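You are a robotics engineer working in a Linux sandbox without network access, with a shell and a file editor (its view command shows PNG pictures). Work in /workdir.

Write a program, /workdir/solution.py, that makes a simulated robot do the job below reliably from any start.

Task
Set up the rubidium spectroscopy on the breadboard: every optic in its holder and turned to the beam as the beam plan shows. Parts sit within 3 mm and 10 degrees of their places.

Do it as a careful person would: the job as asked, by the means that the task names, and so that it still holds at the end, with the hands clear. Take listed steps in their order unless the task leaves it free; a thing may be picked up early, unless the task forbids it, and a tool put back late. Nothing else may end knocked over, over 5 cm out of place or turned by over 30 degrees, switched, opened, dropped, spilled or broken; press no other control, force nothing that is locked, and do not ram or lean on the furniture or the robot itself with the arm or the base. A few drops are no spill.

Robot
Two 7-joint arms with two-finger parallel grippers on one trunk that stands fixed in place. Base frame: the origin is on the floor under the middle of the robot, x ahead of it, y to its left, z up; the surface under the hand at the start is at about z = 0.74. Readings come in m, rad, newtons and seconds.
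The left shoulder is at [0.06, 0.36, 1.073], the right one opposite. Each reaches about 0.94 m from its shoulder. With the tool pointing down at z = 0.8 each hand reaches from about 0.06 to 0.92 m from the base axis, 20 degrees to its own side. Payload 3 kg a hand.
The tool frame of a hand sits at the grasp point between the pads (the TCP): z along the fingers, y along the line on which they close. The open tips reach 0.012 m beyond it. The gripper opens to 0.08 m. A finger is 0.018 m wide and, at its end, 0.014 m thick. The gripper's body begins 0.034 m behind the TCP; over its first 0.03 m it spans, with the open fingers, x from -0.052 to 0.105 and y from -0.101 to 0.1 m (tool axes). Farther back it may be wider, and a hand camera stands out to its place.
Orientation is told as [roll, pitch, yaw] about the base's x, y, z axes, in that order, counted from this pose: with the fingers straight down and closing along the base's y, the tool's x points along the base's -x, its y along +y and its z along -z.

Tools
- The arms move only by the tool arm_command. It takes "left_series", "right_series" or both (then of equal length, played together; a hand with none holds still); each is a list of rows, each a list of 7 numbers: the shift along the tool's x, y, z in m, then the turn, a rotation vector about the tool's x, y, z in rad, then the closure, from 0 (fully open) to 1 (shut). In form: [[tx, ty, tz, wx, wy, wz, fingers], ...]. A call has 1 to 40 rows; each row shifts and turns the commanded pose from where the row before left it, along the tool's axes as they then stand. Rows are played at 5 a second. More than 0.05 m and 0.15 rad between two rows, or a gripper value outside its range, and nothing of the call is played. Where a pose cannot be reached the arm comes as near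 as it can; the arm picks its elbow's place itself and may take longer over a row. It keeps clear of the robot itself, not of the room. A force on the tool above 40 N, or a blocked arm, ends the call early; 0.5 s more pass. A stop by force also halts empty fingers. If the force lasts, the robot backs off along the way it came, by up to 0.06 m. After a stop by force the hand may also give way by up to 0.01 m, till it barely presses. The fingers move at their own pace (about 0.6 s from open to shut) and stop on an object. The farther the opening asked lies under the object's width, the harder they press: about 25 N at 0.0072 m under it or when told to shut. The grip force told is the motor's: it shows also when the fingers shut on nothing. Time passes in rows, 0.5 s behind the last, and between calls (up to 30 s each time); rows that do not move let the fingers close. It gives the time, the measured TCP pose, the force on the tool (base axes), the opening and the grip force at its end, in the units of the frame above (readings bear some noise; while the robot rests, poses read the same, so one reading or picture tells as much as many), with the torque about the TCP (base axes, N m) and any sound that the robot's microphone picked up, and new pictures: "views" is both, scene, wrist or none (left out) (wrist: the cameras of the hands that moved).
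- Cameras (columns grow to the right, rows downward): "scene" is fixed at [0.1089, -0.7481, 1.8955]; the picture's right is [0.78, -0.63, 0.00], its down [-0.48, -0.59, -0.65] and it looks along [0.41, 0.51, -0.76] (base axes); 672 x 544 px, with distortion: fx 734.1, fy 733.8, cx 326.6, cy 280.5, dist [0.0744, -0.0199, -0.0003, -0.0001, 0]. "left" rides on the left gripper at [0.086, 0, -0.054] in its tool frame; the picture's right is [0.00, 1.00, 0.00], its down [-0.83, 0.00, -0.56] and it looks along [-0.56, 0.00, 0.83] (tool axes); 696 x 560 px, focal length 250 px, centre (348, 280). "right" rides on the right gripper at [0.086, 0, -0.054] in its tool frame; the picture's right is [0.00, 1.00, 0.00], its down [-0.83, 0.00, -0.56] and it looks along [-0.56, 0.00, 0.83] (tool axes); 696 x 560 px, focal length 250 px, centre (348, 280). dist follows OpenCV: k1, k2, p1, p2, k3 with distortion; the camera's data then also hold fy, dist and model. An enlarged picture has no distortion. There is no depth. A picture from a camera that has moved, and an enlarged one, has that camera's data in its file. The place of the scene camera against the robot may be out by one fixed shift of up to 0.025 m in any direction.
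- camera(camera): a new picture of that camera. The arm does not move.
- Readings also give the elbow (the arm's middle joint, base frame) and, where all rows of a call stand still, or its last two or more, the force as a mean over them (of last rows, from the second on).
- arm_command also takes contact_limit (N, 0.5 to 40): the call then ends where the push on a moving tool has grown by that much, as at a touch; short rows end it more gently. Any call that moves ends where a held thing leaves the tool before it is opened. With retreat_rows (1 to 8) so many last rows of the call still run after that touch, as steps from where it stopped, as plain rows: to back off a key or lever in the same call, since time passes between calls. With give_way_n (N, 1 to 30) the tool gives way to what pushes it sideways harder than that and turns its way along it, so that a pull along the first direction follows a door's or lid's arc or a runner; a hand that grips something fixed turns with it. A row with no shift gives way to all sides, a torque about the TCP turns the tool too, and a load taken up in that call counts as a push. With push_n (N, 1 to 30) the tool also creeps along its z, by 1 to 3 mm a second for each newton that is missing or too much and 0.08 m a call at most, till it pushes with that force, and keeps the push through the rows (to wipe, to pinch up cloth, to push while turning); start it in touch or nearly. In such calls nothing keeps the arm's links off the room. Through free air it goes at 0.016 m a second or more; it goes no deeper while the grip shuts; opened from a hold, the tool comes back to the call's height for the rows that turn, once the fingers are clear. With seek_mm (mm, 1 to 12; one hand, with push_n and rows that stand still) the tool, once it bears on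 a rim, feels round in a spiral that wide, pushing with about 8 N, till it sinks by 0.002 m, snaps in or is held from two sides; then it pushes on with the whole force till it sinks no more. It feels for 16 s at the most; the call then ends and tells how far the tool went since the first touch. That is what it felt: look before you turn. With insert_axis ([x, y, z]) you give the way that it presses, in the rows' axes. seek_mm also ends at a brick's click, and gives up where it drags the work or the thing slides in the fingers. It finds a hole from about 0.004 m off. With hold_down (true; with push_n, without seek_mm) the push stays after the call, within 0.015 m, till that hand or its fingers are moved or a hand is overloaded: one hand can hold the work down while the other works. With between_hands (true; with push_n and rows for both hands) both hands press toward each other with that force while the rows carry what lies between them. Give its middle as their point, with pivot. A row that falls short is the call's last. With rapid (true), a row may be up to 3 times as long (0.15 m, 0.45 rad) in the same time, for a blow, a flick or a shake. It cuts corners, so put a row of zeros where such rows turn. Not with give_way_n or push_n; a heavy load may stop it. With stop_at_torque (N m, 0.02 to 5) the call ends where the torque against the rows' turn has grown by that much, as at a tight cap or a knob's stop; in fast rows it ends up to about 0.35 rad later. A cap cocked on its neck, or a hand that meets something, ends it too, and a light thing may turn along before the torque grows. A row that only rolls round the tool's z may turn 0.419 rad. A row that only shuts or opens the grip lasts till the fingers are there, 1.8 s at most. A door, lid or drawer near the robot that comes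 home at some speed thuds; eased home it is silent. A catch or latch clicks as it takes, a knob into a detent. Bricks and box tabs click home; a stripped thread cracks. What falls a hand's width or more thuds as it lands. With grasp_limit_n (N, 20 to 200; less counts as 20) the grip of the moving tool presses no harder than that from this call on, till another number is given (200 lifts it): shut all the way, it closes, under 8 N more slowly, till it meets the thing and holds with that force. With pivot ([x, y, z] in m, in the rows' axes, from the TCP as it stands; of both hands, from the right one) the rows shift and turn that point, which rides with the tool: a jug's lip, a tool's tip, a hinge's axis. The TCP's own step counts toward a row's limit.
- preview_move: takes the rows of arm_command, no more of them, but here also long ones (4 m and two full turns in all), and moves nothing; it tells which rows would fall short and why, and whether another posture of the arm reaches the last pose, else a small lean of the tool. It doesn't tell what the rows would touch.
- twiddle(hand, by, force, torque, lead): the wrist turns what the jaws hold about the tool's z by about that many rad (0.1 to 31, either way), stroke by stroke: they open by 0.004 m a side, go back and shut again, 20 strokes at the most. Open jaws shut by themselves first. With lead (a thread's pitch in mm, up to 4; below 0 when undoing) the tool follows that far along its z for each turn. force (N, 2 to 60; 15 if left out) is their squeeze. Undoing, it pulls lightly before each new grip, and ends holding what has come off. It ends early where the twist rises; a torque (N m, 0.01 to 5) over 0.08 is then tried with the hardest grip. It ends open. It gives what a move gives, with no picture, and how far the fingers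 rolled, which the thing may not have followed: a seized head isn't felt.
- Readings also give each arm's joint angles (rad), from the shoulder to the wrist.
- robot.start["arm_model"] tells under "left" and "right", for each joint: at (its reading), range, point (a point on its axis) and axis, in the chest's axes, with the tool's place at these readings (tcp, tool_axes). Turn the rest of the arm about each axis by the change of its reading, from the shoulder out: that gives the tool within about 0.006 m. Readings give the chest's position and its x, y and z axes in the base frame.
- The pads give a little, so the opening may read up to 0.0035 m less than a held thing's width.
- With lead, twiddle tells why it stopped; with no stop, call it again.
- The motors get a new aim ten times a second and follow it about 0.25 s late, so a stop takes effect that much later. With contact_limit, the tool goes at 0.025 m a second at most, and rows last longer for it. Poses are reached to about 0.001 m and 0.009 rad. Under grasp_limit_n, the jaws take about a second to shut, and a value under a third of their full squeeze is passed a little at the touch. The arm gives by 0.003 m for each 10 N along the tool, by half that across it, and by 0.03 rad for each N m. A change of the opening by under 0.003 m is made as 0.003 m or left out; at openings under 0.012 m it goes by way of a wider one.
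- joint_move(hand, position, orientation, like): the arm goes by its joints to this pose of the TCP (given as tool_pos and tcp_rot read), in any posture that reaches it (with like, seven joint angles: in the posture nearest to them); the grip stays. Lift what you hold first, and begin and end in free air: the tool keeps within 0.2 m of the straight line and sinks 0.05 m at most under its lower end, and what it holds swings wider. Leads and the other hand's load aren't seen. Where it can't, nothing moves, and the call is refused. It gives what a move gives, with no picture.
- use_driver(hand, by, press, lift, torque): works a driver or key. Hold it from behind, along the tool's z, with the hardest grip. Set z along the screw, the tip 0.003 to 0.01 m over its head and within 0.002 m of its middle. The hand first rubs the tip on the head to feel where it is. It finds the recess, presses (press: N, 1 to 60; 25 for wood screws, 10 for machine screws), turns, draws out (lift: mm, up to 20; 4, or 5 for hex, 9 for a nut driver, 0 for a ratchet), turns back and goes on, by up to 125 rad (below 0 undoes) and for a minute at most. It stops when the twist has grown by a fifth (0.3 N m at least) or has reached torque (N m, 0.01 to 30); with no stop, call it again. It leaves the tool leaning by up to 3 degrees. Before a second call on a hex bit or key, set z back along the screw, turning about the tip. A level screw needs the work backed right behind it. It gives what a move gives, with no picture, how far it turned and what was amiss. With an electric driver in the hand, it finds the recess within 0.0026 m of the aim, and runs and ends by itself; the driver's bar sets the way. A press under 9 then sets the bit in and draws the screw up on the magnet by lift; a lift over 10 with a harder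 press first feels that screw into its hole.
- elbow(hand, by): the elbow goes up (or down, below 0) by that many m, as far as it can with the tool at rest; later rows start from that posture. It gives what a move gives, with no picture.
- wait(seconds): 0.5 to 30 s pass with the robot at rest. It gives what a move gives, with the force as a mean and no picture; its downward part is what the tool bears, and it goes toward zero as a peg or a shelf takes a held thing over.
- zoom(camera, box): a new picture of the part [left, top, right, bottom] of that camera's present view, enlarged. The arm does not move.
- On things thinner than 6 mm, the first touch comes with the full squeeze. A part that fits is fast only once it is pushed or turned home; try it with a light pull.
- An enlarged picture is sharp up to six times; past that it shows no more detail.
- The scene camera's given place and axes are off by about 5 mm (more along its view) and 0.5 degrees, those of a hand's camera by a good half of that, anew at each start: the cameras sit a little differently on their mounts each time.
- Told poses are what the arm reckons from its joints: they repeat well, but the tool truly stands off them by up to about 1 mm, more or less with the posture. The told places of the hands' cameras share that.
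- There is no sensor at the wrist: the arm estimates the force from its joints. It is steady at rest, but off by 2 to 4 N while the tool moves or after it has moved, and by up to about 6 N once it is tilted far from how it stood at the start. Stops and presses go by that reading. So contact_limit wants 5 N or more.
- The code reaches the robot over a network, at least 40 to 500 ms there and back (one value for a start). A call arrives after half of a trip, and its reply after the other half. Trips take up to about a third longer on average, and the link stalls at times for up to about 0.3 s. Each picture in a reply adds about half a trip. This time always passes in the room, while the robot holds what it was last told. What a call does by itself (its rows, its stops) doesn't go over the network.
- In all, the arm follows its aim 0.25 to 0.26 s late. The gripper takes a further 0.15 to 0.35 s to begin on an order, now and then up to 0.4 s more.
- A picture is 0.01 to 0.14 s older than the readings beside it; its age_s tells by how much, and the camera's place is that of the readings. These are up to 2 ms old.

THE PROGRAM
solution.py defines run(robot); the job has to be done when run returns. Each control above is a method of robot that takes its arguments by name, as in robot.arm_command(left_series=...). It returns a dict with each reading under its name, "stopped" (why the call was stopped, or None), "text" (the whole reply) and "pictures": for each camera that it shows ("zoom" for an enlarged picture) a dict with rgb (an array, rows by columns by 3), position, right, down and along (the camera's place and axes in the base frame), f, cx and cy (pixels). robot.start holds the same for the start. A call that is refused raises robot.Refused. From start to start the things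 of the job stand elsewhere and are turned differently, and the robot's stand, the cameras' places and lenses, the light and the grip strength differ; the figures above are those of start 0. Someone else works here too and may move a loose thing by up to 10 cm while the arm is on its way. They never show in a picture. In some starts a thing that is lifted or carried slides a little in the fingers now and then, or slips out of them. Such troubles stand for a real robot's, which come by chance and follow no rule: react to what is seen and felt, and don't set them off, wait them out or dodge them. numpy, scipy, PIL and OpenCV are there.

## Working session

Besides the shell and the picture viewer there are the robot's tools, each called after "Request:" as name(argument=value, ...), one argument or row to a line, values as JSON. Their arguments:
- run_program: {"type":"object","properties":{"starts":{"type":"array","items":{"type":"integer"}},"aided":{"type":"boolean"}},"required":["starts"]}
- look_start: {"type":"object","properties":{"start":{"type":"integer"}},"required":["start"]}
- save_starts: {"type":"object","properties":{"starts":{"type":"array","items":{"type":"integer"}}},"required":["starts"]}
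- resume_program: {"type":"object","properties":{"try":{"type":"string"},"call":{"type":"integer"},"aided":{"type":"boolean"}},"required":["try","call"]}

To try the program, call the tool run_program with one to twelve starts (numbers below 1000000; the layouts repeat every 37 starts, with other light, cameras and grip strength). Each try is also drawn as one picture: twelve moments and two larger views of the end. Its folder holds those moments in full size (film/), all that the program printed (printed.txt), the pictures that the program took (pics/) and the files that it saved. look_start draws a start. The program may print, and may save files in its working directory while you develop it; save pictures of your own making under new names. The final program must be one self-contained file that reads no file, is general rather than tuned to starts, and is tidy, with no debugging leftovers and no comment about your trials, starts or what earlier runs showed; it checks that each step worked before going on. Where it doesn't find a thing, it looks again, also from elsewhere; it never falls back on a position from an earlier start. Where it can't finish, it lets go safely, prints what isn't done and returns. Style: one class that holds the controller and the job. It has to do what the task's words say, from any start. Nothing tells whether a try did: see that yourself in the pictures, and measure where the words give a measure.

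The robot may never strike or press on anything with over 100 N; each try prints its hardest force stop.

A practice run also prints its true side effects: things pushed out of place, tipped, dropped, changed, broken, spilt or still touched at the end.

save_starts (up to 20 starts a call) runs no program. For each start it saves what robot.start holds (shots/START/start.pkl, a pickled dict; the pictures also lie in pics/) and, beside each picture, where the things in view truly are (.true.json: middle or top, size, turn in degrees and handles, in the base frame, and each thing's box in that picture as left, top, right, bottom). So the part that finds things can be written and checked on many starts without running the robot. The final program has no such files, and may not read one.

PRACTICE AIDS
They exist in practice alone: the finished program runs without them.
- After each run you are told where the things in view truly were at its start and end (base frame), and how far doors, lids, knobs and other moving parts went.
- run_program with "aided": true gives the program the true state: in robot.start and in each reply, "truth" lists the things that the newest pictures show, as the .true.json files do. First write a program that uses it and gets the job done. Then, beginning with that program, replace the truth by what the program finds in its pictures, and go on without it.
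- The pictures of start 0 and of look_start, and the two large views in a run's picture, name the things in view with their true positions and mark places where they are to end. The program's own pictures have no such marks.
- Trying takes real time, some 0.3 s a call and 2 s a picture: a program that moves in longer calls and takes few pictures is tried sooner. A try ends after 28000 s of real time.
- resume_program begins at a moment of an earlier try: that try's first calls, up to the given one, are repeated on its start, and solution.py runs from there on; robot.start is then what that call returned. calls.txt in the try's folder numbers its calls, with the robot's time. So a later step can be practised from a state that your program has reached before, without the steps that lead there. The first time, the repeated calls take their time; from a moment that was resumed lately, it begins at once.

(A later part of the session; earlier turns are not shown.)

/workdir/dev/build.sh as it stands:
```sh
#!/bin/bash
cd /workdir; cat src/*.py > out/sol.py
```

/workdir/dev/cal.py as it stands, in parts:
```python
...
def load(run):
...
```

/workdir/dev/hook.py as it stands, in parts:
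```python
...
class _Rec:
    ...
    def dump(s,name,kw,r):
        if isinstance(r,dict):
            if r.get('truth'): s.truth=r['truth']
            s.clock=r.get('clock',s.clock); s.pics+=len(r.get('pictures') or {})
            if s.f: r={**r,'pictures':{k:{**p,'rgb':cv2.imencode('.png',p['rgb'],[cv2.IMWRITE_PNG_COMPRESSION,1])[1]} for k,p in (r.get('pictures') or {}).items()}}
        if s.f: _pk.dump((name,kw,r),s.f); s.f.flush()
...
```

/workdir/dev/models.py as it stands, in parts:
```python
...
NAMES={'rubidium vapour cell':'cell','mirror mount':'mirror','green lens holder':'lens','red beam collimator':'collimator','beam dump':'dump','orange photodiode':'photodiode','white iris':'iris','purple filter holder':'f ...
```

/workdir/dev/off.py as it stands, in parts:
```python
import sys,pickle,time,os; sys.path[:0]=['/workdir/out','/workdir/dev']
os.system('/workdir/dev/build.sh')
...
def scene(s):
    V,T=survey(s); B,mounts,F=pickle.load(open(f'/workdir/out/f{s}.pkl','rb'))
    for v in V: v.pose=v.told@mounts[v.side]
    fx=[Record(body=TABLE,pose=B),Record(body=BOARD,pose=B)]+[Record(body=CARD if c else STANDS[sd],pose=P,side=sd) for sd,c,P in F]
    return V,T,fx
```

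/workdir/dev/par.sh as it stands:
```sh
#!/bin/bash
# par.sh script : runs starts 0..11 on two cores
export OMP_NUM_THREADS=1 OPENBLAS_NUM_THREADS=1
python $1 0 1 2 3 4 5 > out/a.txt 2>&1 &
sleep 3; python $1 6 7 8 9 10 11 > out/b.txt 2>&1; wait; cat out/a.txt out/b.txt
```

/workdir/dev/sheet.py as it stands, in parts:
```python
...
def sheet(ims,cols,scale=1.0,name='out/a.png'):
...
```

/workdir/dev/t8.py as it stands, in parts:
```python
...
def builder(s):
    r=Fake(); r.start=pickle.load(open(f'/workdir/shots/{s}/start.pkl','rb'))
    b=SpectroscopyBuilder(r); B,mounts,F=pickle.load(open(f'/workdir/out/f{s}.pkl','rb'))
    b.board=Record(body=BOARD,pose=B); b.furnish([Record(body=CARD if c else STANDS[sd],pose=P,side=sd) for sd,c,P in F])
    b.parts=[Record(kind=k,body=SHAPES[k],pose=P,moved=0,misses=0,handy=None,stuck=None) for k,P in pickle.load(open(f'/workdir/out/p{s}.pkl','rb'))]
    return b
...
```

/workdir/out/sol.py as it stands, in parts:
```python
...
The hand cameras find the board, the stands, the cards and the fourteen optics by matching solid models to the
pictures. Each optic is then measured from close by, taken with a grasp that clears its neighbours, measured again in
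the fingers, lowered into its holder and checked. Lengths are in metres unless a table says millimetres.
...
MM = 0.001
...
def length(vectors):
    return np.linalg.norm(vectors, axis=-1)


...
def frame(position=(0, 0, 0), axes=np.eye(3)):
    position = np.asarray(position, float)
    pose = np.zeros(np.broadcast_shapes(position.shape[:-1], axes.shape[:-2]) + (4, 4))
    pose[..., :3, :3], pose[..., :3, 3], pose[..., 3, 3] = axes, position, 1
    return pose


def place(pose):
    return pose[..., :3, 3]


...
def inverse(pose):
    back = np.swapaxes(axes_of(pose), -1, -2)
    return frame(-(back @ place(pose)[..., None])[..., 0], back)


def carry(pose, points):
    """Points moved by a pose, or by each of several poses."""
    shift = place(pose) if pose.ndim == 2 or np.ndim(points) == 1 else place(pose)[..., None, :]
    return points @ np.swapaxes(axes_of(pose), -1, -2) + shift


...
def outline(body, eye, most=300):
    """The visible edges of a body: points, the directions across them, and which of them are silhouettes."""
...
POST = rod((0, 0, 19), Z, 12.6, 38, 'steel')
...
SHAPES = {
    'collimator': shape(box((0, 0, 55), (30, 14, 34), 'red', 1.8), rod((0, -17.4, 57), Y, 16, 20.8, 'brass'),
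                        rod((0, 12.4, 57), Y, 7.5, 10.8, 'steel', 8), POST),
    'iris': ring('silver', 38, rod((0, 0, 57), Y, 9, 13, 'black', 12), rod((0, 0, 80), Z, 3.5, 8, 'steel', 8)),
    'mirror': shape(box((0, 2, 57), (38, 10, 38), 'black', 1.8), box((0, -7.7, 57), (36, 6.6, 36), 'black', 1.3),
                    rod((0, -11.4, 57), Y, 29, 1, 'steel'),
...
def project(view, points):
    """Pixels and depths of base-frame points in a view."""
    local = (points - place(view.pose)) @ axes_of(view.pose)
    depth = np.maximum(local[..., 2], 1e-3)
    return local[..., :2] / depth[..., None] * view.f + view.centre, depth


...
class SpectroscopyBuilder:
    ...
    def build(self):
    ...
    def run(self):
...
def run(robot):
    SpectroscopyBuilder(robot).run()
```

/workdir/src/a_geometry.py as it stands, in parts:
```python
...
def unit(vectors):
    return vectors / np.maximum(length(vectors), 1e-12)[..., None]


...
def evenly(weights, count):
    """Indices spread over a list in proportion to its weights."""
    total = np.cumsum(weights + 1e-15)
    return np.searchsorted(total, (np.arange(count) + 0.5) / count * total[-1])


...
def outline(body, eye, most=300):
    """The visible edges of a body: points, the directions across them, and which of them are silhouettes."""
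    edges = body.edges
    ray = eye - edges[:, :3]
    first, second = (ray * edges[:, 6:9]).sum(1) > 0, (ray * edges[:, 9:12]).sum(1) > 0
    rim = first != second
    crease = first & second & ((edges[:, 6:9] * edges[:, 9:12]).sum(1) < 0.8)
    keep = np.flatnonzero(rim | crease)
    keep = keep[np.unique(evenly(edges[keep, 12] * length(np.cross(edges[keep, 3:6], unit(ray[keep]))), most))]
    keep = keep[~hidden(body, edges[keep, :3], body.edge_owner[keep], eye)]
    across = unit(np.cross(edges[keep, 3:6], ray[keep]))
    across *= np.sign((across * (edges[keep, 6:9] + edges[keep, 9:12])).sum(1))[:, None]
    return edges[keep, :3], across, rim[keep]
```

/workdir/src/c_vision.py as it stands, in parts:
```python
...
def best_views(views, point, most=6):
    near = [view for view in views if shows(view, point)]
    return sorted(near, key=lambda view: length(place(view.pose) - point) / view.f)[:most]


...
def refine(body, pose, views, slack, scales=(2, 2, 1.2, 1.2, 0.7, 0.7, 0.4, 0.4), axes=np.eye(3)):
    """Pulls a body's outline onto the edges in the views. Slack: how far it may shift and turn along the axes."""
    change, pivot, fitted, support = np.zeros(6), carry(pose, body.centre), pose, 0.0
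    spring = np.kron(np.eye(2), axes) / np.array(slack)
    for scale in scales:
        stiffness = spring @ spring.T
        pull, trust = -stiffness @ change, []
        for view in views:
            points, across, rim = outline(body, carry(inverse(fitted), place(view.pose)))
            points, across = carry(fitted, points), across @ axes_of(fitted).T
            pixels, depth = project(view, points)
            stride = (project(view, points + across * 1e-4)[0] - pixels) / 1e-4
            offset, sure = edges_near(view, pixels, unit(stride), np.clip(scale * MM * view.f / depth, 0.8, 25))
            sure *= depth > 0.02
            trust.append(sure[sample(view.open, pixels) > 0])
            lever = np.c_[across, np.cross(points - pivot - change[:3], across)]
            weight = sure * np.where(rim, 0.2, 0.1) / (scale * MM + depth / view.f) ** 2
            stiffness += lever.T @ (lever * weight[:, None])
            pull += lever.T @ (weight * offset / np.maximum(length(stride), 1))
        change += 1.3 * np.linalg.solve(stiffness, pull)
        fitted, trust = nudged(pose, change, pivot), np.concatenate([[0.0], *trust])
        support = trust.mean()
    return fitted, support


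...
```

```bash
cd /workdir; wc -l runs/008_start1/log.txt; head -90 runs/008_start1/log.txt | cut -c1-200; du -sh runs/008_start1
```

```text
460 runs/008_start1/log.txt
[32 52s 96r] STOCK board (585.5 -90.0 753.0) missing [] ['coll28', 'phot48', 'yell43', 'lens52', 'cube45', 'filt42', 'blue53', 'cell53', 'mirr49', 'mirr48', 'mirr39', 'mirr40', 'dump48', 'iris39'] ['0
[32 52s 102r] MOVE mirror>HOME left c0.1 w38 g53 lean0/0 from(665.9 47.1 753.0) t6
[35 90s 124r]   meas 1 shift (0.4 0.2 -0.0) ERR(1.9 -1.0 -0.1) y-0 t0/0 c0.1
[40 96s 132r]   meas 2 shift (-0.4 -0.3 0.3) ERR(1.6 -1.3 0.2) y-0 t0/0 c0.1
[42 102s 135r]   grip True gap37.6 F28.0
[45 108s 146r]   load s0.67 d (-0.3 -0.2 0.1) (0.2 -0.2 -0.2) gap37.6 ERR(-0.3 -2.0 0.3) y0 t0/0
[47 112s 152r]   load s0.74 d (-0.1 -0.1 0.1) (0.1 -0.0 0.1) gap37.6 ERR(-0.8 -1.5 0.2) y1 t0/0
[47 112s 152r]   seat (-0.3 -0.3 -0.0)
[48 116s 155r]   touch (-0.0 0.3 25.3) F [1.2, -0.8, 0.2] stopped in row 2 (left hand): the force 
[50 117s 159r]   load s0.74 d (0.0 -0.1 -0.0) (0.0 0.2 0.1) gap37.6 ERR(-0.5 -1.0 0.4) y0 t0/1
[50 117s 159r]   seat (-0.4 -0.3 0.0)
[51 121s 162r]   touch (0.8 0.9 2.9) F [-0.2, 2.6, -0.2] stopped in row 2 (left hand): the force 
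[51 121s 162r]   lower True
[55 125s 168r]   put ERR(-2.0 -2.4 0.0) y0 t0/0
[55 125s 168r] MOVE iris>HOME left c0.0 w38 g52 lean0/0 from(625.1 -8.0 753.2) t0
[57 130s 173r]   LOOK AGAIN ['(625.1 -8.2 803.1)']
[98 202s 256r] STOCK board (585.5 -90.0 753.0) missing [] ['coll28', 'phot48', 'yell43', 'lens52', 'cube45', 'filt42', 'blue53', 'cell53', 'mirr49', 'mirr48', 'mirr40', 'dump48', 'iris39', 'mirr39'] [
[98 202s 256r]    now mirror (682.0 96.6 759.1) up1.00 s0.48 shifted ERR(-0.4 -0.9 0.1) y-0 t0/0
[98 202s 256r]    now mirror (759.1 -346.4 740.0) up1.00 s0.39 new ERR(1.0 -1.6 -0.0) y0 t0/0
[98 202s 256r]   meas 1 shift (0.1 0.1 0.3) ERR(1.0 0.0 0.5) y0 t0/0 NONE
[98 202s 261r] MOVE iris>HOME left c0.0 w38 g52 lean0/0 from(625.3 -8.0 753.5) t4
[101 222s 276r]   LOOK AGAIN ['(624.9 -8.2 803.4)']
[142 298s 367r] STOCK board (585.5 -90.0 753.0) missing [] ['coll28', 'phot48', 'yell43', 'lens52', 'cube45', 'filt42', 'blue53', 'cell53', 'mirr49', 'mirr48', 'mirr40', 'dump48', 'iris39', 'mirr41'] 
[142 298s 367r]    now mirror (759.2 -346.7 739.7) up1.00 s0.41 new ERR(1.1 -1.8 -0.3) y0 t0/0
[142 298s 367r]   meas 1 shift (-0.2 -0.0 -0.2) ERR(0.8 -0.0 0.3) y0 t0/0 NONE
[142 298s 374r] MOVE iris>HOME left c0.0 w38 g52 lean0/0 from(625.1 -8.0 753.3) t7
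[145 320s 390r]   LOOK AGAIN ['(624.8 -8.0 803.2)']
[186 393s 476r] STOCK board (585.5 -90.0 753.0) missing [] ['coll28', 'phot48', 'yell43', 'lens52', 'cube45', 'filt42', 'blue53', 'cell53', 'mirr49', 'mirr48', 'mirr40', 'dump48', 'iris39', 'mirr40'] 
[186 393s 476r]    now mirror (758.9 -346.6 739.7) up1.00 s0.40 new ERR(0.9 -1.8 -0.3) y-0 t0/0
[186 393s 476r]   meas 1 shift (0.2 -0.2 -0.2) ERR(1.0 -0.2 0.1) y0 t0/0 NONE
[186 393s 481r] MOVE iris>HOME left c0.0 w38 g52 lean0/0 from(625.3 -8.2 753.1) t5
[189 414s 496r]   meas 1 shift (0.4 -0.2 0.0) ERR(1.4 -0.4 0.1) y-0 t0/0 c0.0
[194 420s 504r]   meas 2 shift (-0.3 -0.4 0.0) ERR(1.1 -0.7 0.2) y-0 t0/0 c0.0
[196 425s 509r]   grip True gap36.7 F28.2
[199 430s 517r]   load s0.64 d (-0.9 -0.2 0.0) (0.7 0.8 -0.0) gap36.7 ERR(1.0 -2.1 0.0) y-1 t1/1
[201 435s 525r]   load s0.72 d (0.3 -0.2 -0.0) (0.1 0.0 -0.0) gap36.7 ERR(-0.3 -1.5 0.5) y0 t0/1
[201 435s 525r]   seat (-0.2 -0.9 0.0)
[202 438s 527r]   touch (-0.4 -0.2 24.6) F [0.7, -2.5, -1.6] stopped in row 2 (left hand): the force 
[204 439s 532r]   load s0.74 d (0.0 -0.0 -0.0) (-0.1 0.0 -0.0) gap36.7 ERR(-0.1 -1.0 -0.6) y0 t0/0
[204 439s 532r]   seat (-0.1 -0.6 0.0)
[205 443s 536r]   lower True
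[209 448s 541r]   put ERR(0.4 0.0 0.0) y0 t0/0
[209 448s 543r] MOVE mirror>socket left c0.1 w38 g53 lean1/0 from(548.6 53.2 753.2) t1
[211 454s 549r]   meas 1 shift (0.4 0.0 0.0) ERR(0.2 -1.1 0.2) y0 t1/0 c0.1
[216 460s 555r]   meas 2 shift (-0.1 0.1 -0.0) ERR(0.1 -1.0 0.1) y0 t1/0 c0.1
[218 465s 561r]   grip True gap37.8 F27.6
[221 471s 573r]   load s0.61 d (-0.8 -0.1 0.0) (-0.1 -0.5 -0.1) gap37.8 ERR(0.6 0.4 -0.2) y0 t1/1
[223 477s 583r]   load s0.70 d (-0.9 -0.0 0.2) (0.2 0.1 0.1) gap37.8 ERR(0.7 -1.1 -0.3) y-0 t0/0
[223 477s 583r]   seat (-0.1 0.0 0.0)
[224 480s 587r]   touch (-0.1 0.1 22.2) F [-1.0, 0.0, -3.9] stopped in row 2 (left hand): the force 
[226 481s 591r]   load s0.71 d (-0.5 0.0 0.1) (-0.1 0.5 -0.1) gap37.8 ERR(0.9 -1.8 -0.3) y-0 t1/1
[226 481s 591r]   seat (-0.1 0.0 0.0)
[227 484s 596r]   touch (-0.1 -0.3 22.2) F [0.7, -0.9, -2.3] stopped in row 2 (left hand): the force 
[229 485s 600r]   load s0.72 d (-0.3 0.1 0.1) (0.1 1.4 0.0) gap37.8 ERR(1.1 -1.5 -0.2) y-0 t2/2
[229 485s 600r]   seat (-0.1 -0.2 0.0)
[230 489s 604r]   touch (-0.1 -0.2 21.8) F [0.0, -0.1, -1.8] stopped in row 2 (left hand): the force 
[232 490s 609r]   load s0.72 d (-0.2 0.1 0.0) (0.0 1.0 -0.1) gap37.8 ERR(1.6 -2.1 -0.4) y0 t1/1
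[232 490s 609r]   seat (-0.4 -0.1 0.0)
[233 493s 613r]   touch (-0.1 0.5 21.8) F [0.5, -1.7, -0.2] stopped in row 2 (left hand): the force 
[234 494s 615r]   lower False
[234 494s 615r]   LOOK AGAIN ['(437.7 207.8 751.0)']
[245 513s 655r]   load s0.62 d (-0.1 -0.0 -0.1) (0.0 1.1 -0.1) gap37.8 ERR(1.7 -2.7 -0.8) y1 t1/2
[247 517s 663r]   load s0.67 d (0.2 0.0 0.0) (-0.0 0.2 0.1) gap37.8 ERR(3.0 -1.2 -0.6) y1 t0/0
[249 522s 672r]   load s0.72 d (-0.2 -0.1 0.0) (0.2 0.6 0.0) gap37.8 ERR(1.9 -0.9 -0.9) y1 t1/0
[249 522s 672r]   seat (-0.2 -0.1 0.0)
[250 525s 676r]   touch (0.5 0.1 21.9) F [0.1, -2.0, -0.5] stopped in row 2 (left hand): the force 
[252 527s 680r]   load s0.72 d (-0.1 -0.0 -0.0) (0.0 0.7 0.1) gap37.8 ERR(2.3 -1.9 -0.4) y-0 t1/1
[252 527s 680r]   seat (0.1 -0.4 0.0)
[253 530s 683r]   touch (0.5 -0.8 21.8) F [-0.5, -1.7, -0.7] stopped in row 2 (left hand): the force 
[255 531s 687r]   load s0.72 d (-0.0 -0.0 -0.0) (0.1 0.7 0.1) gap37.8 ERR(2.8 -1.2 -0.7) y-0 t1/0
[255 531s 687r]   seat (0.1 -0.3 0.0)
[256 534s 690r]   touch (0.6 0.1 22.0) F [0.0, -2.0, -3.3] stopped in row 2 (left hand): the force 
[258 535s 694r]   load s0.73 d (0.0 0.0 -0.1) (-0.0 0.7 0.1) gap37.8 ERR(2.9 -1.4 -0.3) y-0 t1/1
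[258 535s 694r]   seat (0.1 -0.5 0.0)
[259 538s 697r]   touch (0.5 0.3 22.1) F [0.7, -1.5, -0.2] stopped in row 2 (left hand): the force 
[260 540s 699r]   lower False
[260 540s 699r]   LOOK AGAIN ['(513.4 200.7 750.9)']
[269 551s 720r]    MISSING ['mirror']
[271 555s 727r]   load s0.66 d (0.1 0.0 -0.1) (-0.1 0.5 0.0) gap37.8 ERR(3.0 -1.2 -0.6) y0 t1/1
[273 558s 731r]   load s0.68 d (0.1 0.0 -0.1) (0.1 -0.0 -0.0) gap37.8 ERR(2.5 -1.4 -0.3) y-0 t0/0
[275 563s 739r]   load s0.73 d (-0.0 -0.0 -0.0) (0.0 0.2 0.0) gap37.8 ERR(2.4 -1.7 0.1) y-0 t0/0
[275 563s 739r]   seat (0.1 -0.5 0.0)
[276 566s 742r]   touch (0.6 -0.7 22.0) F [0.6, -2.1, 0.4] stopped in row 2 (left hand): the force 
[278 567s 745r]   load s0.73 d (-0.1 -0.0 -0.1) (-0.0 0.1 -0.0) gap37.8 ERR(3.0 -1.7 -0.2) y-0 t0/1
[278 567s 745r]   seat (-0.0 -0.3 0.0)
[279 570s 748r]   touch (0.1 -1.0 21.8) F [-0.8, -1.0, -0.2] stopped in row 2 (left hand): the force 
[281 572s 752r]   load s0.73 d (-0.1 -0.0 -0.1) (-0.0 0.5 0.0) gap37.8 ERR(2.9 -2.1 -0.2) y0 t1/1
[281 572s 752r]   seat (0.1 -0.2 0.0)
[282 575s 754r]   touch (0.0 0.5 21.8) F [-0.7, -1.8, -0.8] stopped in row 2 (left hand): the force 
[284 576s 758r]   load s0.73 d (0.0 -0.0 -0.1) (0.0 0.7 -0.1) gap37.8 ERR(2.6 -1.8 -0.3) y-0 t1/1
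658M	runs/008_start1
```

View /workdir/runs/008_start1/film.png

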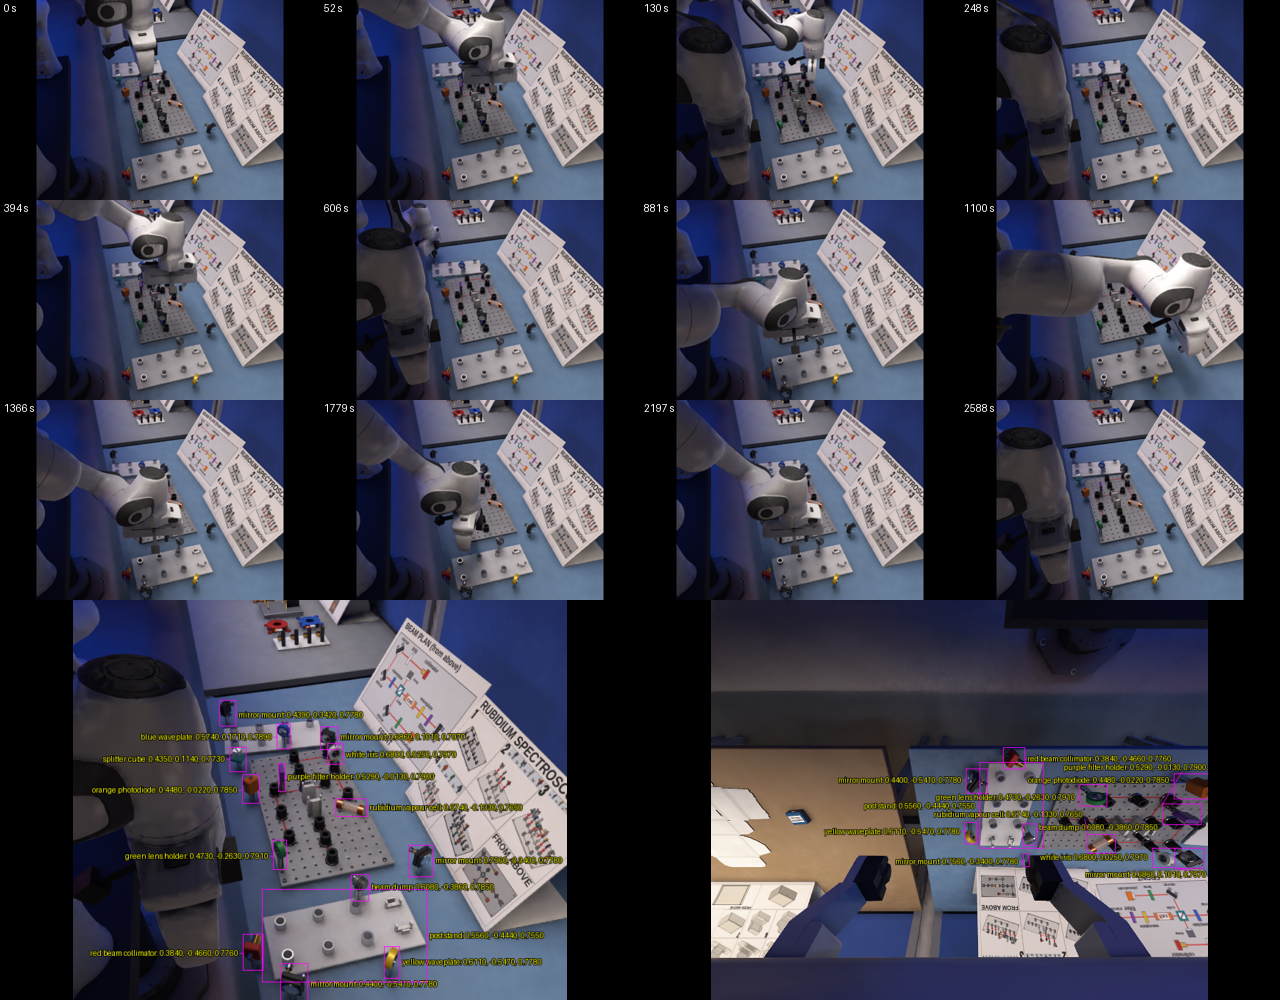

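```bash
cd /workdir && sed -n '90,$p' runs/008_start1/log.txt | grep -v -E "load s|seat \(|touch" | cut -c1-170 | head -70; grep -c TEXT runs/008_start1/log.txt; ls runs/008_start1/pics | grep zoom.png | head -12
```

```text
[286 580s 763r]   lower False
[286 580s 763r]   LOOK AGAIN ['(520.1 272.4 751.0)']
[295 592s 784r]    now mirror (578.5 -238.4 753.2) up1.00 s0.21 new ERR(0.3 0.4 0.2) y1 t0/0
[297 597s 793r]   LET GO mirror gap37.8 (518.7 273.2 925.1)
[301 610s 813r]   LOOK AGAIN ['(437.9 343.1 753.0)']
[309 621s 828r]    now mirror (434.0 345.3 740.5) up1.00 s0.46 new ERR(-0.7 0.3 0.5) y-0 t0/0
[309 621s 832r] MOVE mirror>socket right c0.1 w38 g53 lean0/0 from(578.5 -238.4 753.2) t4
[312 637s 843r]   meas 1 shift (-0.4 -1.2 -0.2) ERR(-0.1 -0.9 0.0) y0 t0/0 c0.1
[317 643s 850r]   meas 2 shift (-0.1 0.1 -0.1) ERR(-0.2 -0.8 -0.1) y-0 t0/0 c0.1
[319 649s 854r]   grip True gap37.8 F28.0
[335 677s 901r]   lower False
[335 677s 901r]   LOOK AGAIN ['(437.7 207.8 751.0)']
[344 689s 922r]    MISSING ['cell']
[361 722s 974r]   lower False
[361 722s 974r]   LOOK AGAIN ['(518.3 -479.8 751.0)']
[370 734s 998r]    now cell (673.9 -130.8 764.6) up1.00 s0.32 new ERR(-0.1 2.2 -0.4) y0 t1/0
[370 734s 998r]    MISSING ['collimator', 'cube']
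[387 765s 1054r]   lower False
[387 765s 1054r]   LOOK AGAIN ['(518.9 -407.8 751.0)']
[396 779s 1083r]    MISSING ['collimator', 'cube']
[398 784s 1093r]   LET GO mirror gap37.8 (518.5 -408.5 925.8)
[402 797s 1111r]   LOOK AGAIN ['(438.5 -542.8 753.0)']
[442 865s 1197r] STOCK board (585.5 -90.0 753.0) missing [] ['phot48', 'yell43', 'lens52', 'filt42', 'blue53', 'mirr48', 'dump48', 'iris39', 'mirr40', 'mirr46', 'cell32',
[442 865s 1197r]    now cell (674.6 -132.9 765.1) up1.00 s0.32 shifted ERR(0.6 0.1 0.1) y-1 t1/0
[442 865s 1197r]    now mirror (437.3 -546.8 739.5) up1.00 s0.41 new ERR(-0.1 -1.1 -0.5) y1 t0/0
[442 865s 1197r]    now collimator (382.6 -470.7 740.2) up1.00 s0.30 new ERR(1.0 -0.4 0.2) y-2 t0/0
[442 865s 1197r]    now cube (435.3 113.8 740.6) up1.00 s0.43 new ERR(0.3 -0.2 1.0) y-1 t0/0
[442 865s 1203r] MOVE collimator>HOME right c0.3 w30 g45 lean15/15 from(382.6 -470.7 740.2) t7
[444 881s 1215r]   LOOK AGAIN ['(383.6 -468.1 788.1)']
[484 946s 1297r] STOCK board (585.5 -90.0 753.0) missing [] ['phot48', 'yell43', 'lens52', 'filt42', 'blue53', 'mirr48', 'dump48', 'iris39', 'mirr46', 'cell32', 'mirr41',
[484 946s 1297r]    now mirror (759.1 -346.6 739.6) up1.00 s0.40 new ERR(1.1 -1.7 -0.5) y-0 t0/0
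[484 946s 1297r]   meas 1 shift (0.1 0.2 -0.0) ERR(0.9 -0.2 0.1) y-2 t0/0 NONE
[484 946s 1302r] MOVE collimator>HOME right c0.3 w30 g45 lean15/15 from(382.7 -470.5 740.1) t5
[486 960s 1313r]   LOOK AGAIN ['(383.5 -467.9 788.1)']
[526 1027s 1404r] STOCK board (585.5 -90.0 753.0) missing [] ['phot48', 'yell43', 'lens52', 'filt42', 'blue53', 'mirr48', 'dump48', 'iris39', 'mirr46', 'cell32', 'mirr41'
[526 1027s 1404r]    now mirror (759.0 -346.7 739.7) up1.00 s0.38 new ERR(0.9 -1.9 -0.3) y-0 t0/0
[526 1027s 1404r]   meas 1 shift (0.4 -0.2 0.2) ERR(1.2 -0.3 0.3) y-2 t1/0 NONE
[526 1027s 1410r] MOVE collimator>HOME right c0.3 w30 g45 lean15/15 from(383.1 -470.7 740.3) t6
[528 1042s 1423r]   LOOK AGAIN ['(383.5 -468.1 788.2)']
[568 1106s 1508r] STOCK board (585.5 -90.0 753.0) missing [] ['phot48', 'yell43', 'lens52', 'filt42', 'blue53', 'mirr48', 'dump48', 'iris39', 'mirr46', 'cell32', 'mirr41'
[568 1106s 1508r]    now mirror (759.2 -346.7 739.6) up1.00 s0.39 new ERR(1.2 -1.8 -0.5) y-0 t0/0
[568 1106s 1508r]   meas 1 shift (-0.4 -0.0 -0.1) ERR(0.8 -0.3 0.2) y-2 t1/0 NONE
[568 1106s 1517r] MOVE collimator>HOME right c0.3 w30 g45 lean15/15 from(382.7 -470.8 740.2) t8
[570 1125s 1530r]   LOOK AGAIN ['(383.5 -468.3 788.2)']
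[610 1192s 1609r] STOCK board (585.5 -90.0 753.0) missing [] ['phot48', 'yell43', 'lens52', 'filt42', 'blue53', 'mirr48', 'dump48', 'iris39', 'mirr46', 'cell32', 'mirr41'
[610 1192s 1609r]    now mirror (759.2 -346.5 739.7) up1.00 s0.40 new ERR(1.2 -1.6 -0.3) y0 t0/0
[610 1192s 1609r]   meas 1 shift (0.3 0.1 -0.1) ERR(1.0 -0.3 0.1) y-2 t1/0 NONE
[610 1192s 1615r] MOVE collimator>HOME right c0.3 w30 g45 lean15/15 from(382.9 -470.6 740.1) t6
[612 1207s 1625r]   LOOK AGAIN ['(383.3 -468.1 788.0)']
[620 1217s 1638r]    MISSING ['mirror']
[620 1217s 1638r]   meas 1 shift (-0.3 -0.2 -0.3) ERR(0.6 -0.3 -0.2) y0 t1/0 NONE
[620 1217s 1642r] MOVE collimator>HOME right c0.3 w30 g45 lean15/15 from(382.6 -470.8 739.8) t4
[622 1226s 1650r]   LOOK AGAIN ['(383.4 -468.3 787.7)']
[630 1238s 1663r]    MISSING ['mirror']
[630 1238s 1663r]   meas 1 shift (-0.1 0.0 -0.2) ERR(0.5 -0.3 -0.4) y1 t1/0 NONE
[630 1238s 1667r] MOVE collimator>HOME right c0.3 w30 g45 lean15/15 from(382.6 -470.8 739.6) t4
[632 1248s 1674r]   LOOK AGAIN ['(383.4 -468.0 787.6)']
[640 1258s 1687r]    MISSING ['mirror']
[640 1258s 1687r]   meas 1 shift (0.1 0.1 -0.1) ERR(0.6 -0.2 -0.4) y0 t1/0 NONE
[640 1258s 1692r] MOVE collimator>HOME right c0.3 w30 g45 lean15/15 from(382.7 -470.7 739.6) t5
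[642 1268s 1701r]   LOOK AGAIN ['(383.2 -468.2 787.5)']
[650 1280s 1715r]    MISSING ['mirror']
[650 1280s 1715r]   meas 1 shift (-0.1 -0.1 -0.0) ERR(0.5 -0.2 -0.5) y1 t1/0 NONE
[650 1280s 1719r] MOVE collimator>HOME right c0.3 w30 g45 lean15/15 from(382.6 -470.8 739.5) t4
[652 1290s 1726r]   LOOK AGAIN ['(383.5 -467.9 787.5)']
[660 1300s 1742r]    MISSING ['mirror']
[660 1300s 1742r]   meas 1 shift (0.0 0.0 0.1) ERR(0.5 -0.2 -0.4) y1 t1/0 NONE
[660 1300s 1745r] MOVE collimator>HOME right c0.3 w30 g45 lean15/15 from(382.6 -470.8 739.6) t4
[662 1308s 1753r]   LOOK AGAIN ['(383.4 -467.6 787.6)']
[670 1319s 1767r]    MISSING ['mirror']
0
060_zoom.png
064_zoom.png
236_zoom.png
240_zoom.png
260_zoom.png
263_zoom.png
266_zoom.png
270_zoom.png
288_zoom.png
291_zoom.png
294_zoom.png
297_zoom.png
```

```bash
cd /workdir && cat dev/sheet.py; cat > dev/replay.py <<'EOF'
"""replay(run, until): runs the current program against a recorded try; stops at call `until` (or at the first mismatch)."""
import sys,pickle,os,time; sys.path[:0]=['/workdir/out','/workdir/dev']
os.system('cd /workdir; dev/build.sh; cat out/sol.py dev/hook.py > out/solh.py')
import solh
from solh import *
from solh import _Dev,_Rec,_v
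from sheet import sheet
def calls(run):
    with open(f'/workdir/runs/{run}/calls.pkl','rb') as f:
        while True:
            try: yield pickle.load(f)
            except EOFError: return
def decode(r):
    if isinstance(r,dict): r={**r,'pictures':{k:{**p,'rgb':cv2.imdecode(p['rgb'],1)} for k,p in r['pictures'].items()}}
    return r
class Done(BaseException): pass
class Tape:
    class Refused(Exception): pass
    def __init__(s,run,until): s.it=calls(run); s.start=decode(next(s.it)[2]); s.n=0; s.until=until
    def __getattr__(s,name):
        def call(**kw):
            if s.n>=s.until: raise Done('until')
            s.n+=1; nm,k,r=next(s.it)
            if nm!=name: raise Done(f'mismatch at {s.n}: {name} vs {nm}')
            if isinstance(r,str): raise s.Refused(r)
            return decode(r)
        return call
def replay(run,until,cls=None):
    b=(cls or _Dev)(_Rec(Tape(run,until),False))
    try: b.run()
    except Done as e: print('DONE',e)
    return b
def dr(v,b,P,im,k=1,col=(0,255,0),off=(0,0)):
    pts,ac,rim=outline(b,carry(inverse(P),place(v.pose)),1500); px,d=project(v,carry(P,pts))
    for p in px[d>0.02]: cv2.circle(im,tuple(np.round(((p-off+.5)*k-.5)*16).astype(int)),10,col,-1,cv2.LINE_AA,4)
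def rgb_of(v): return np.clip(np.exp(v.log)-14,0,255).astype(np.uint8).copy()
EOF
python - <<'EOF'
import cv2,numpy as np,glob
fs=sorted(glob.glob('/workdir/runs/008_start1/pics/*zoom.png'),key=lambda f:int(f.split('/')[-1].split('_')[0]))[:6]
print(fs)
ims=[cv2.resize(cv2.imread(f),(696,560)) for f in fs]
cv2.imwrite('/workdir/out/a.png',np.vstack([np.hstack(ims[0:3:2]),np.hstack(ims[4:6])]))
EOF
```

```text
import numpy as np, cv2
def sheet(ims,cols,scale=1.0,name='out/a.png'):
    ims=[cv2.resize(i,None,fx=scale,fy=scale,interpolation=cv2.INTER_AREA) if scale!=1 else i for i in ims]
    H=max(i.shape[0] for i in ims);W=max(i.shape[1] for i in ims)
    rows=(len(ims)+cols-1)//cols
    o=np.zeros((rows*H,cols*W,3),np.uint8)
    for k,i in enumerate(ims):
        if i.ndim==2: i=np.dstack([i]*3)
        o[k//cols*H:k//cols*H+i.shape[0],k%cols*W:k%cols*W+i.shape[1]]=i
    cv2.imwrite(name,o[:,:,::-1])
['/workdir/runs/008_start1/pics/060_zoom.png', '/workdir/runs/008_start1/pics/064_zoom.png', '/workdir/runs/008_start1/pics/236_zoom.png', '/workdir/runs/008_start1/pics/240_zoom.png', '/workdir/runs/008_start1/pics/260_zoom.png', '/workdir/runs/008_start1/pics/263_zoom.png']
```

View /workdir/out/a.png

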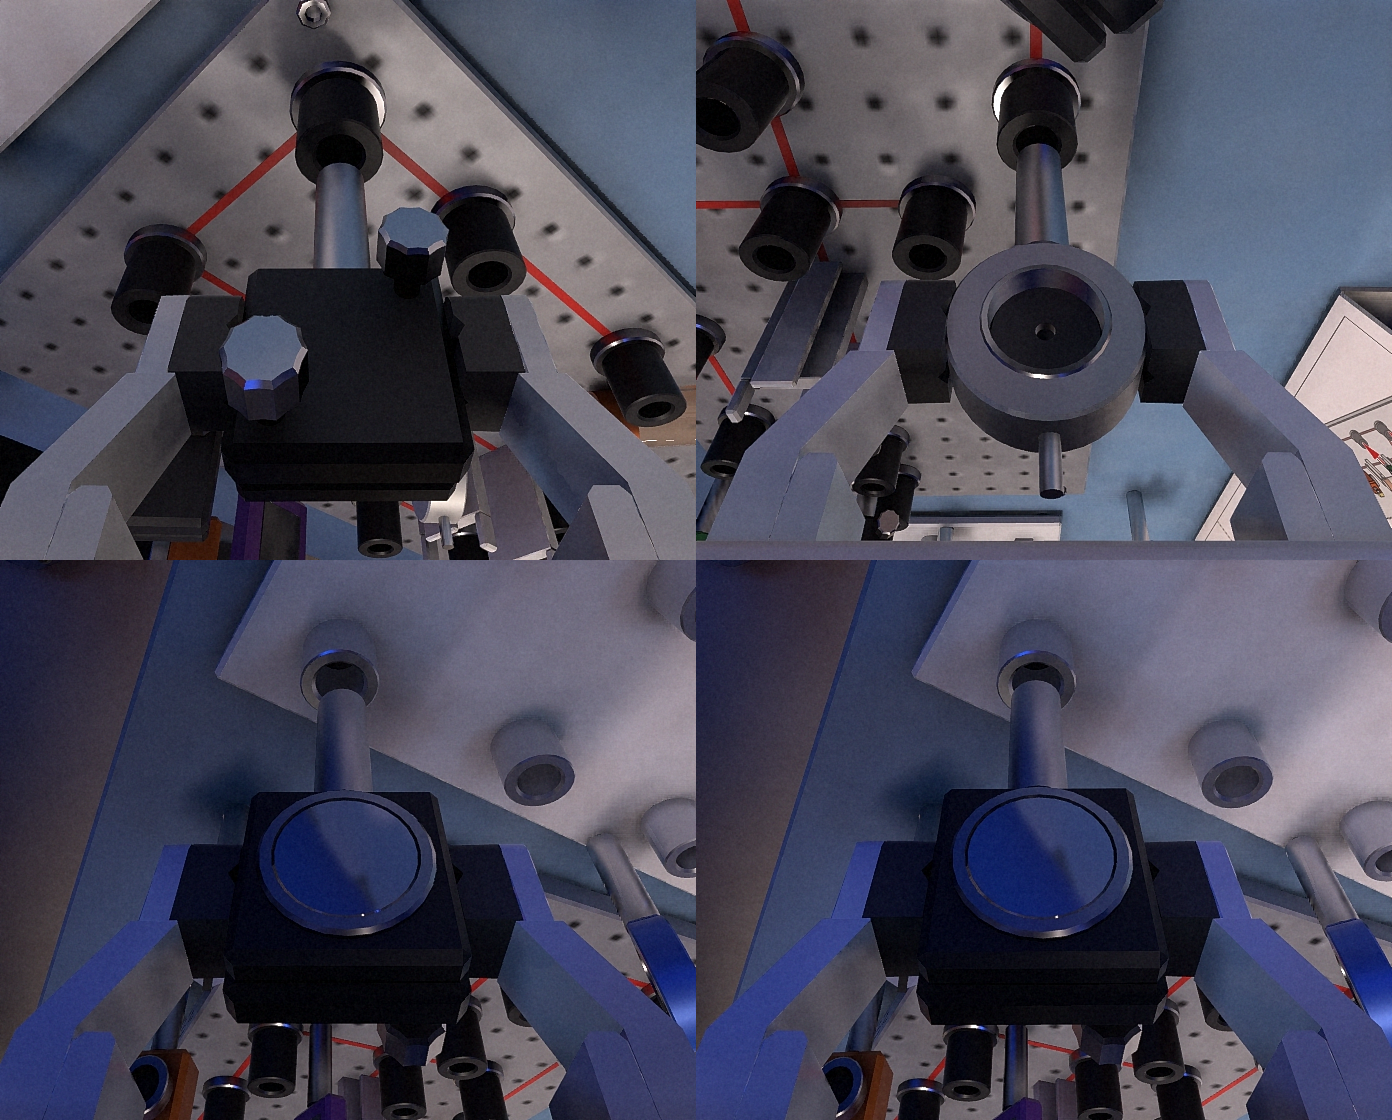

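```bash
cd /workdir
cat > dev/t11.py <<'EOF'
from off import *
from t5 import err
import collections
out=collections.defaultdict(list)
for s in map(int,sys.argv[1:]):
    V,T,fx=scene(s)
    for k,P in pickle.load(open(f'out/p{s}.pkl','rb')):
        if k=='cell' or P[2,2]<0.99: continue
        b=SHAPES[k]; vs=best_views(V,carry(P,b.head),8)
        P,_=refine(b,P,vs,(.003,.003,.0005,.005,.005,.1),(1,.7,.5,.4))
        row=[]
        for i,one in enumerate(b.solids):
            bb=Record(**vars(b)); m=b.edge_owner==i; bb.edges=b.edges[m]; bb.edge_owner=b.edge_owner[m]
            Q,sup=refine(bb,P,vs,(.003,.003,.002 if one is not POST else .0003,.001,.001,.001),(1,1,.7,.7,.5,.4,.4))
            row.append(np.r_[place(inverse(P)@Q)*1e3,sup])
        t=min([t for t in T if NAMES.get(t['name'])==k],key=lambda t:length(carry(P,b.head)-t['centre']))
        row.append(np.r_[carry(inverse(P),np.array(t['centre']))*1e3,0])
        out[k].append(row)
pickle.dump(dict(out),open(f'out/m{sys.argv[1]}.pkl','wb'))
EOF
dev/par.sh dev/t11.py; python - <<'EOF'
import pickle,numpy as np
np.set_printoptions(precision=1,suppress=True,linewidth=200)
a,b=[pickle.load(open(f'/workdir/out/m{k}.pkl','rb')) for k in(0,6)]
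for k in a:
    r=np.array(a[k]+b[k]); m=np.median(r,0); sd=np.median(np.abs(r-m),0)*1.5
    print(k,len(r),' '.join(f'{m[i,:3]}' for i in range(len(m)-2)),'POST',m[-2,:3],'sd',sd[-2,:2],'TRUE',m[-1,:3],sd[-1,:3])
EOF
```

```text
numpy/_core/fromnumeric.py:3860: RuntimeWarning: Mean of empty slice.
  return _methods._mean(a, axis=axis, dtype=dtype,
numpy/_core/_methods.py:144: RuntimeWarning: invalid value encountered in scalar divide
  ret = ret.dtype.type(ret / rcount)
Traceback (most recent call last):
  File "/workdir/dev/t11.py", line 14, in <module>
    Q,sup=refine(bb,P,vs,(.003,.003,.002 if one is not POST else .0003,.001,.001,.001),(1,1,.7,.7,.5,.4,.4))
          ~~~~~~^^^^^^^^^^^^^^^^^^^^^^^^^^^^^^^^^^^^^^^^^^^^^^^^^^^^^^^^^^^^^^^^^^^^^^^^^^^^^^^^^^^^^^^^^^^^
  File "/workdir/out/sol.py", line 457, in refine
    offset, sure = edges_near(view, pixels, unit(stride), np.clip(scale * MM * view.f / depth, 0.8, 25))
                   ~~~~~~~~~~^^^^^^^^^^^^^^^^^^^^^^^^^^^^^^^^^^^^^^^^^^^^^^^^^^^^^^^^^^^^^^^^^^^^^^^^^^^
  File "/workdir/out/sol.py", line 433, in edges_near
    reach = int(np.ceil(2.5 * np.median(spread))) + 2
            ~~~^^^^^^^^^^^^^^^^^^^^^^^^^^^^^^^^^^
ValueError: cannot convert float NaN to integer
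numpy/_core/fromnumeric.py:3860: RuntimeWarning: Mean of empty slice.
  return _methods._mean(a, axis=axis, dtype=dtype,
numpy/_core/_methods.py:144: RuntimeWarning: invalid value encountered in scalar divide
  ret = ret.dtype.type(ret / rcount)
Traceback (most recent call last):
  File "/workdir/dev/t11.py", line 14, in <module>
    Q,sup=refine(bb,P,vs,(.003,.003,.002 if one is not POST else .0003,.001,.001,.001),(1,1,.7,.7,.5,.4,.4))
          ~~~~~~^^^^^^^^^^^^^^^^^^^^^^^^^^^^^^^^^^^^^^^^^^^^^^^^^^^^^^^^^^^^^^^^^^^^^^^^^^^^^^^^^^^^^^^^^^^^
  File "/workdir/out/sol.py", line 457, in refine
    offset, sure = edges_near(view, pixels, unit(stride), np.clip(scale * MM * view.f / depth, 0.8, 25))
                   ~~~~~~~~~~^^^^^^^^^^^^^^^^^^^^^^^^^^^^^^^^^^^^^^^^^^^^^^^^^^^^^^^^^^^^^^^^^^^^^^^^^^^
  File "/workdir/out/sol.py", line 433, in edges_near
    reach = int(np.ceil(2.5 * np.median(spread))) + 2
            ~~~^^^^^^^^^^^^^^^^^^^^^^^^^^^^^^^^^^
ValueError: cannot convert float NaN to integerTraceback (most recent call last):
  File "<stdin>", line 3, in <module>
FileNotFoundError: [Errno 2] No such file or directory: '/workdir/out/m0.pkl'
```

```bash
cd /workdir && python - <<'EOF'
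p='src/c_vision.py'; s=open(p).read()
s=s.replace("""            points, across, rim = outline(body, carry(inverse(fitted), place(view.pose)))
""","""            points, across, rim = outline(body, carry(inverse(fitted), place(view.pose)))
            if not len(points):
                continue
""")
open(p,'w').write(s)
p='src/a_geometry.py'; s=open(p).read()
s=s.replace("""    keep = keep[np.unique(evenly(edges[keep, 12] * length(np.cross(edges[keep, 3:6], unit(ray[keep]))), most))]
""","""    if len(keep) > 1:
        keep = keep[np.unique(evenly(edges[keep, 12] * length(np.cross(edges[keep, 3:6], unit(ray[keep]))), most))]
""")
open(p,'w').write(s)
EOF
dev/par.sh dev/t11.py; cat > dev/t11b.py <<'EOF'
import pickle,numpy as np
np.set_printoptions(precision=1,suppress=True,linewidth=200)
a,b=[pickle.load(open(f'/workdir/out/m{k}.pkl','rb')) for k in(0,6)]
for k in a:
    r=np.array(a[k]+b[k]); m=np.median(r,0); sd=np.median(np.abs(r-m),0)*1.5
    print(k,len(r),' '.join(f'{m[i,:3]}' for i in range(len(m)-2)),'POST',m[-2,:3],'sd',sd[-2,:2],'TRUE',m[-1,:3],sd[-1,:3])
EOF
python dev/t11b.py
```

```text
collimator 12 [-0.  -0.1 -0. ] [ 0.   0.5 -0.3] [0.1 0.  0.1] POST [-0.1 -0.1  0. ] sd [0.3 0.4] TRUE [ 0.  -4.9 35.8] [0.7 0.5 0.1]
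photodiode 10 [ 0. -0. -0.] [-0.1  0.2  0.2] [0.1 0.  0.1] POST [-0.  -1.6 -0. ] sd [0.4 3.1] TRUE [-0.1 -4.4 44.6] [0.4 0.7 0.3]
yellow waveplate 12 [-0.1 -0.  -0.4] [-0.2  0.2  0.9] POST [0. 0. 0.] sd [0.1 0.3] TRUE [ 0.1 -0.1 37.7] [0.7 0.7 0.2]
lens 11 [ 0.1 -0.  -0.2] [-0.  -0.1  0.7] POST [-0.1  0.1  0. ] sd [0.2 0.2] TRUE [-0.3 -0.2 37.7] [0.5 0.5 0.2]
cube 12 [0.  0.  0.1] [-0.1  0.  -0.1] [ 0.  -0.   0.1] POST [-0.1 -0.1 -0. ] sd [0.1 0.1] TRUE [ 0.1 -0.1 32.3] [0.7 0.4 0.1]
filter 11 [ 0.   0.  -0.3] [-0.2 -0.   0.7] POST [-0.  -0.   0.1] sd [0.1 0.2] TRUE [-0.1 -0.2 36.6] [0.2 0.9 0.2]
blue waveplate 11 [-0.  -0.  -0.1] [ 0.1 -0.1  0.4] POST [0.  0.1 0. ] sd [0.  0.1] TRUE [ 0.3 -0.2 37.8] [0.7 0.5 0.1]
mirror 47 [ 0.  -0.1 -0.1] [ 0.   0.2 -0.1] [-0.1  0.1  0.1] [-0.   0.2  0.1] [-0.  -0.   0.1] [ 0.1 -0.1 -0. ] [-0.  -0.1  0.1] POST [ 0.  -1.6  0. ] sd [0.3 0.4] TRUE [ 0.   6.2 38. ] [0.7 0.7 0.2]
dump 12 [ 0.  -0.5 -0.3] [-0.1  0.6 -0.1] [ 0.   0.5 -0.2] [-0.1  0.1  0.2] [-0.  -0.1 -0.2] [ 0.1 -0.   0.1] POST [ 0.  -0.   0.1] sd [0.1 0.1] TRUE [-0.1  2.2 33.9] [0.9 0.5 0.2]
iris 12 [ 0.  -0.  -0.3] [-0.3  0.1  0.6] [-0.1 -0.   0. ] [-0.1  0.  -0. ] POST [ 0.1 -0.   0. ] sd [0.1 0.1] TRUE [-0.   0.3 37.7] [0.6 0.4 0.3]
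```

```bash
cd /workdir && cat > dev/t12.py <<'EOF'
from off import *
import collections
np.set_printoptions(precision=1,suppress=True,linewidth=200)
out=collections.defaultdict(list); ims=[]
for s in range(12):
    V,T,fx=scene(s)
    for k,P in pickle.load(open(f'out/p{s}.pkl','rb')):
        if k not in('photodiode','mirror') or P[2,2]<0.99: continue
        b=SHAPES[k]; vs=best_views(V,carry(P,b.head),8); n=len(b.solids)-1
        def only(m): bb=Record(**vars(b)); bb.edges=b.edges[m]; bb.edge_owner=b.edge_owner[m]; return bb
        P,_=refine(only(b.edge_owner!=n),P,vs,(.003,.003,.0005,.005,.005,.1),(1,.7,.5,.4))
        fits=[refine(only(b.edge_owner==n),P@frame(Y*y*MM),vs,(.003,.003,.0003,.001,.001,.001),(1,1,.7,.7,.5,.4,.4)) for y in(-6,-4,-2,0,2,4)]
        Q,sup=max(fits,key=lambda f:f[1]); out[k].append(place(inverse(P)@Q)[1]*1e3)
        if k=='photodiode' and len(ims)<12:
            v=min(vs,key=lambda v:abs(unit(place(v.pose)-place(P))@P[:3,1])); c=project(v,carry(P,b.centre))[0].astype(int); o=np.clip(c-50,0,[596,460])
            im=cv2.resize(v.rgb[o[1]:o[1]+100,o[0]:o[0]+100],None,fx=4,fy=4,interpolation=cv2.INTER_CUBIC); im=np.clip(im*1.5,0,255).astype(np.uint8); dr(v,b,P,im,4,off=o); ims.append(im)
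for k in out: print(k,np.median(out[k]),np.sort(out[k]))
sheet(ims[:8],4)
EOF
python dev/t12.py
```

```text
photodiode -3.9348759831210196 [-4.3 -4.3 -4.2 -4.1 -4.1 -3.8 -3.7 -3.6 -3.6 -2.3]
mirror -1.8137788999812443 [-3.1 -2.8 -2.8 -2.5 -2.3 -2.2 -2.2 -2.1 -2.1 -2.1 -2.  -2.  -2.  -2.  -2.  -1.9 -1.9 -1.9 -1.9 -1.9 -1.9 -1.8 -1.8 -1.8 -1.8 -1.8 -1.7 -1.7 -1.7 -1.7 -1.6 -1.6 -1.6 -1.6 -1.6 -1.5 -1.5 -1.5 -1.5
 -1.5 -1.4 -1.4 -1.4 -1.3 -1.2 -1.  -1. ]
```

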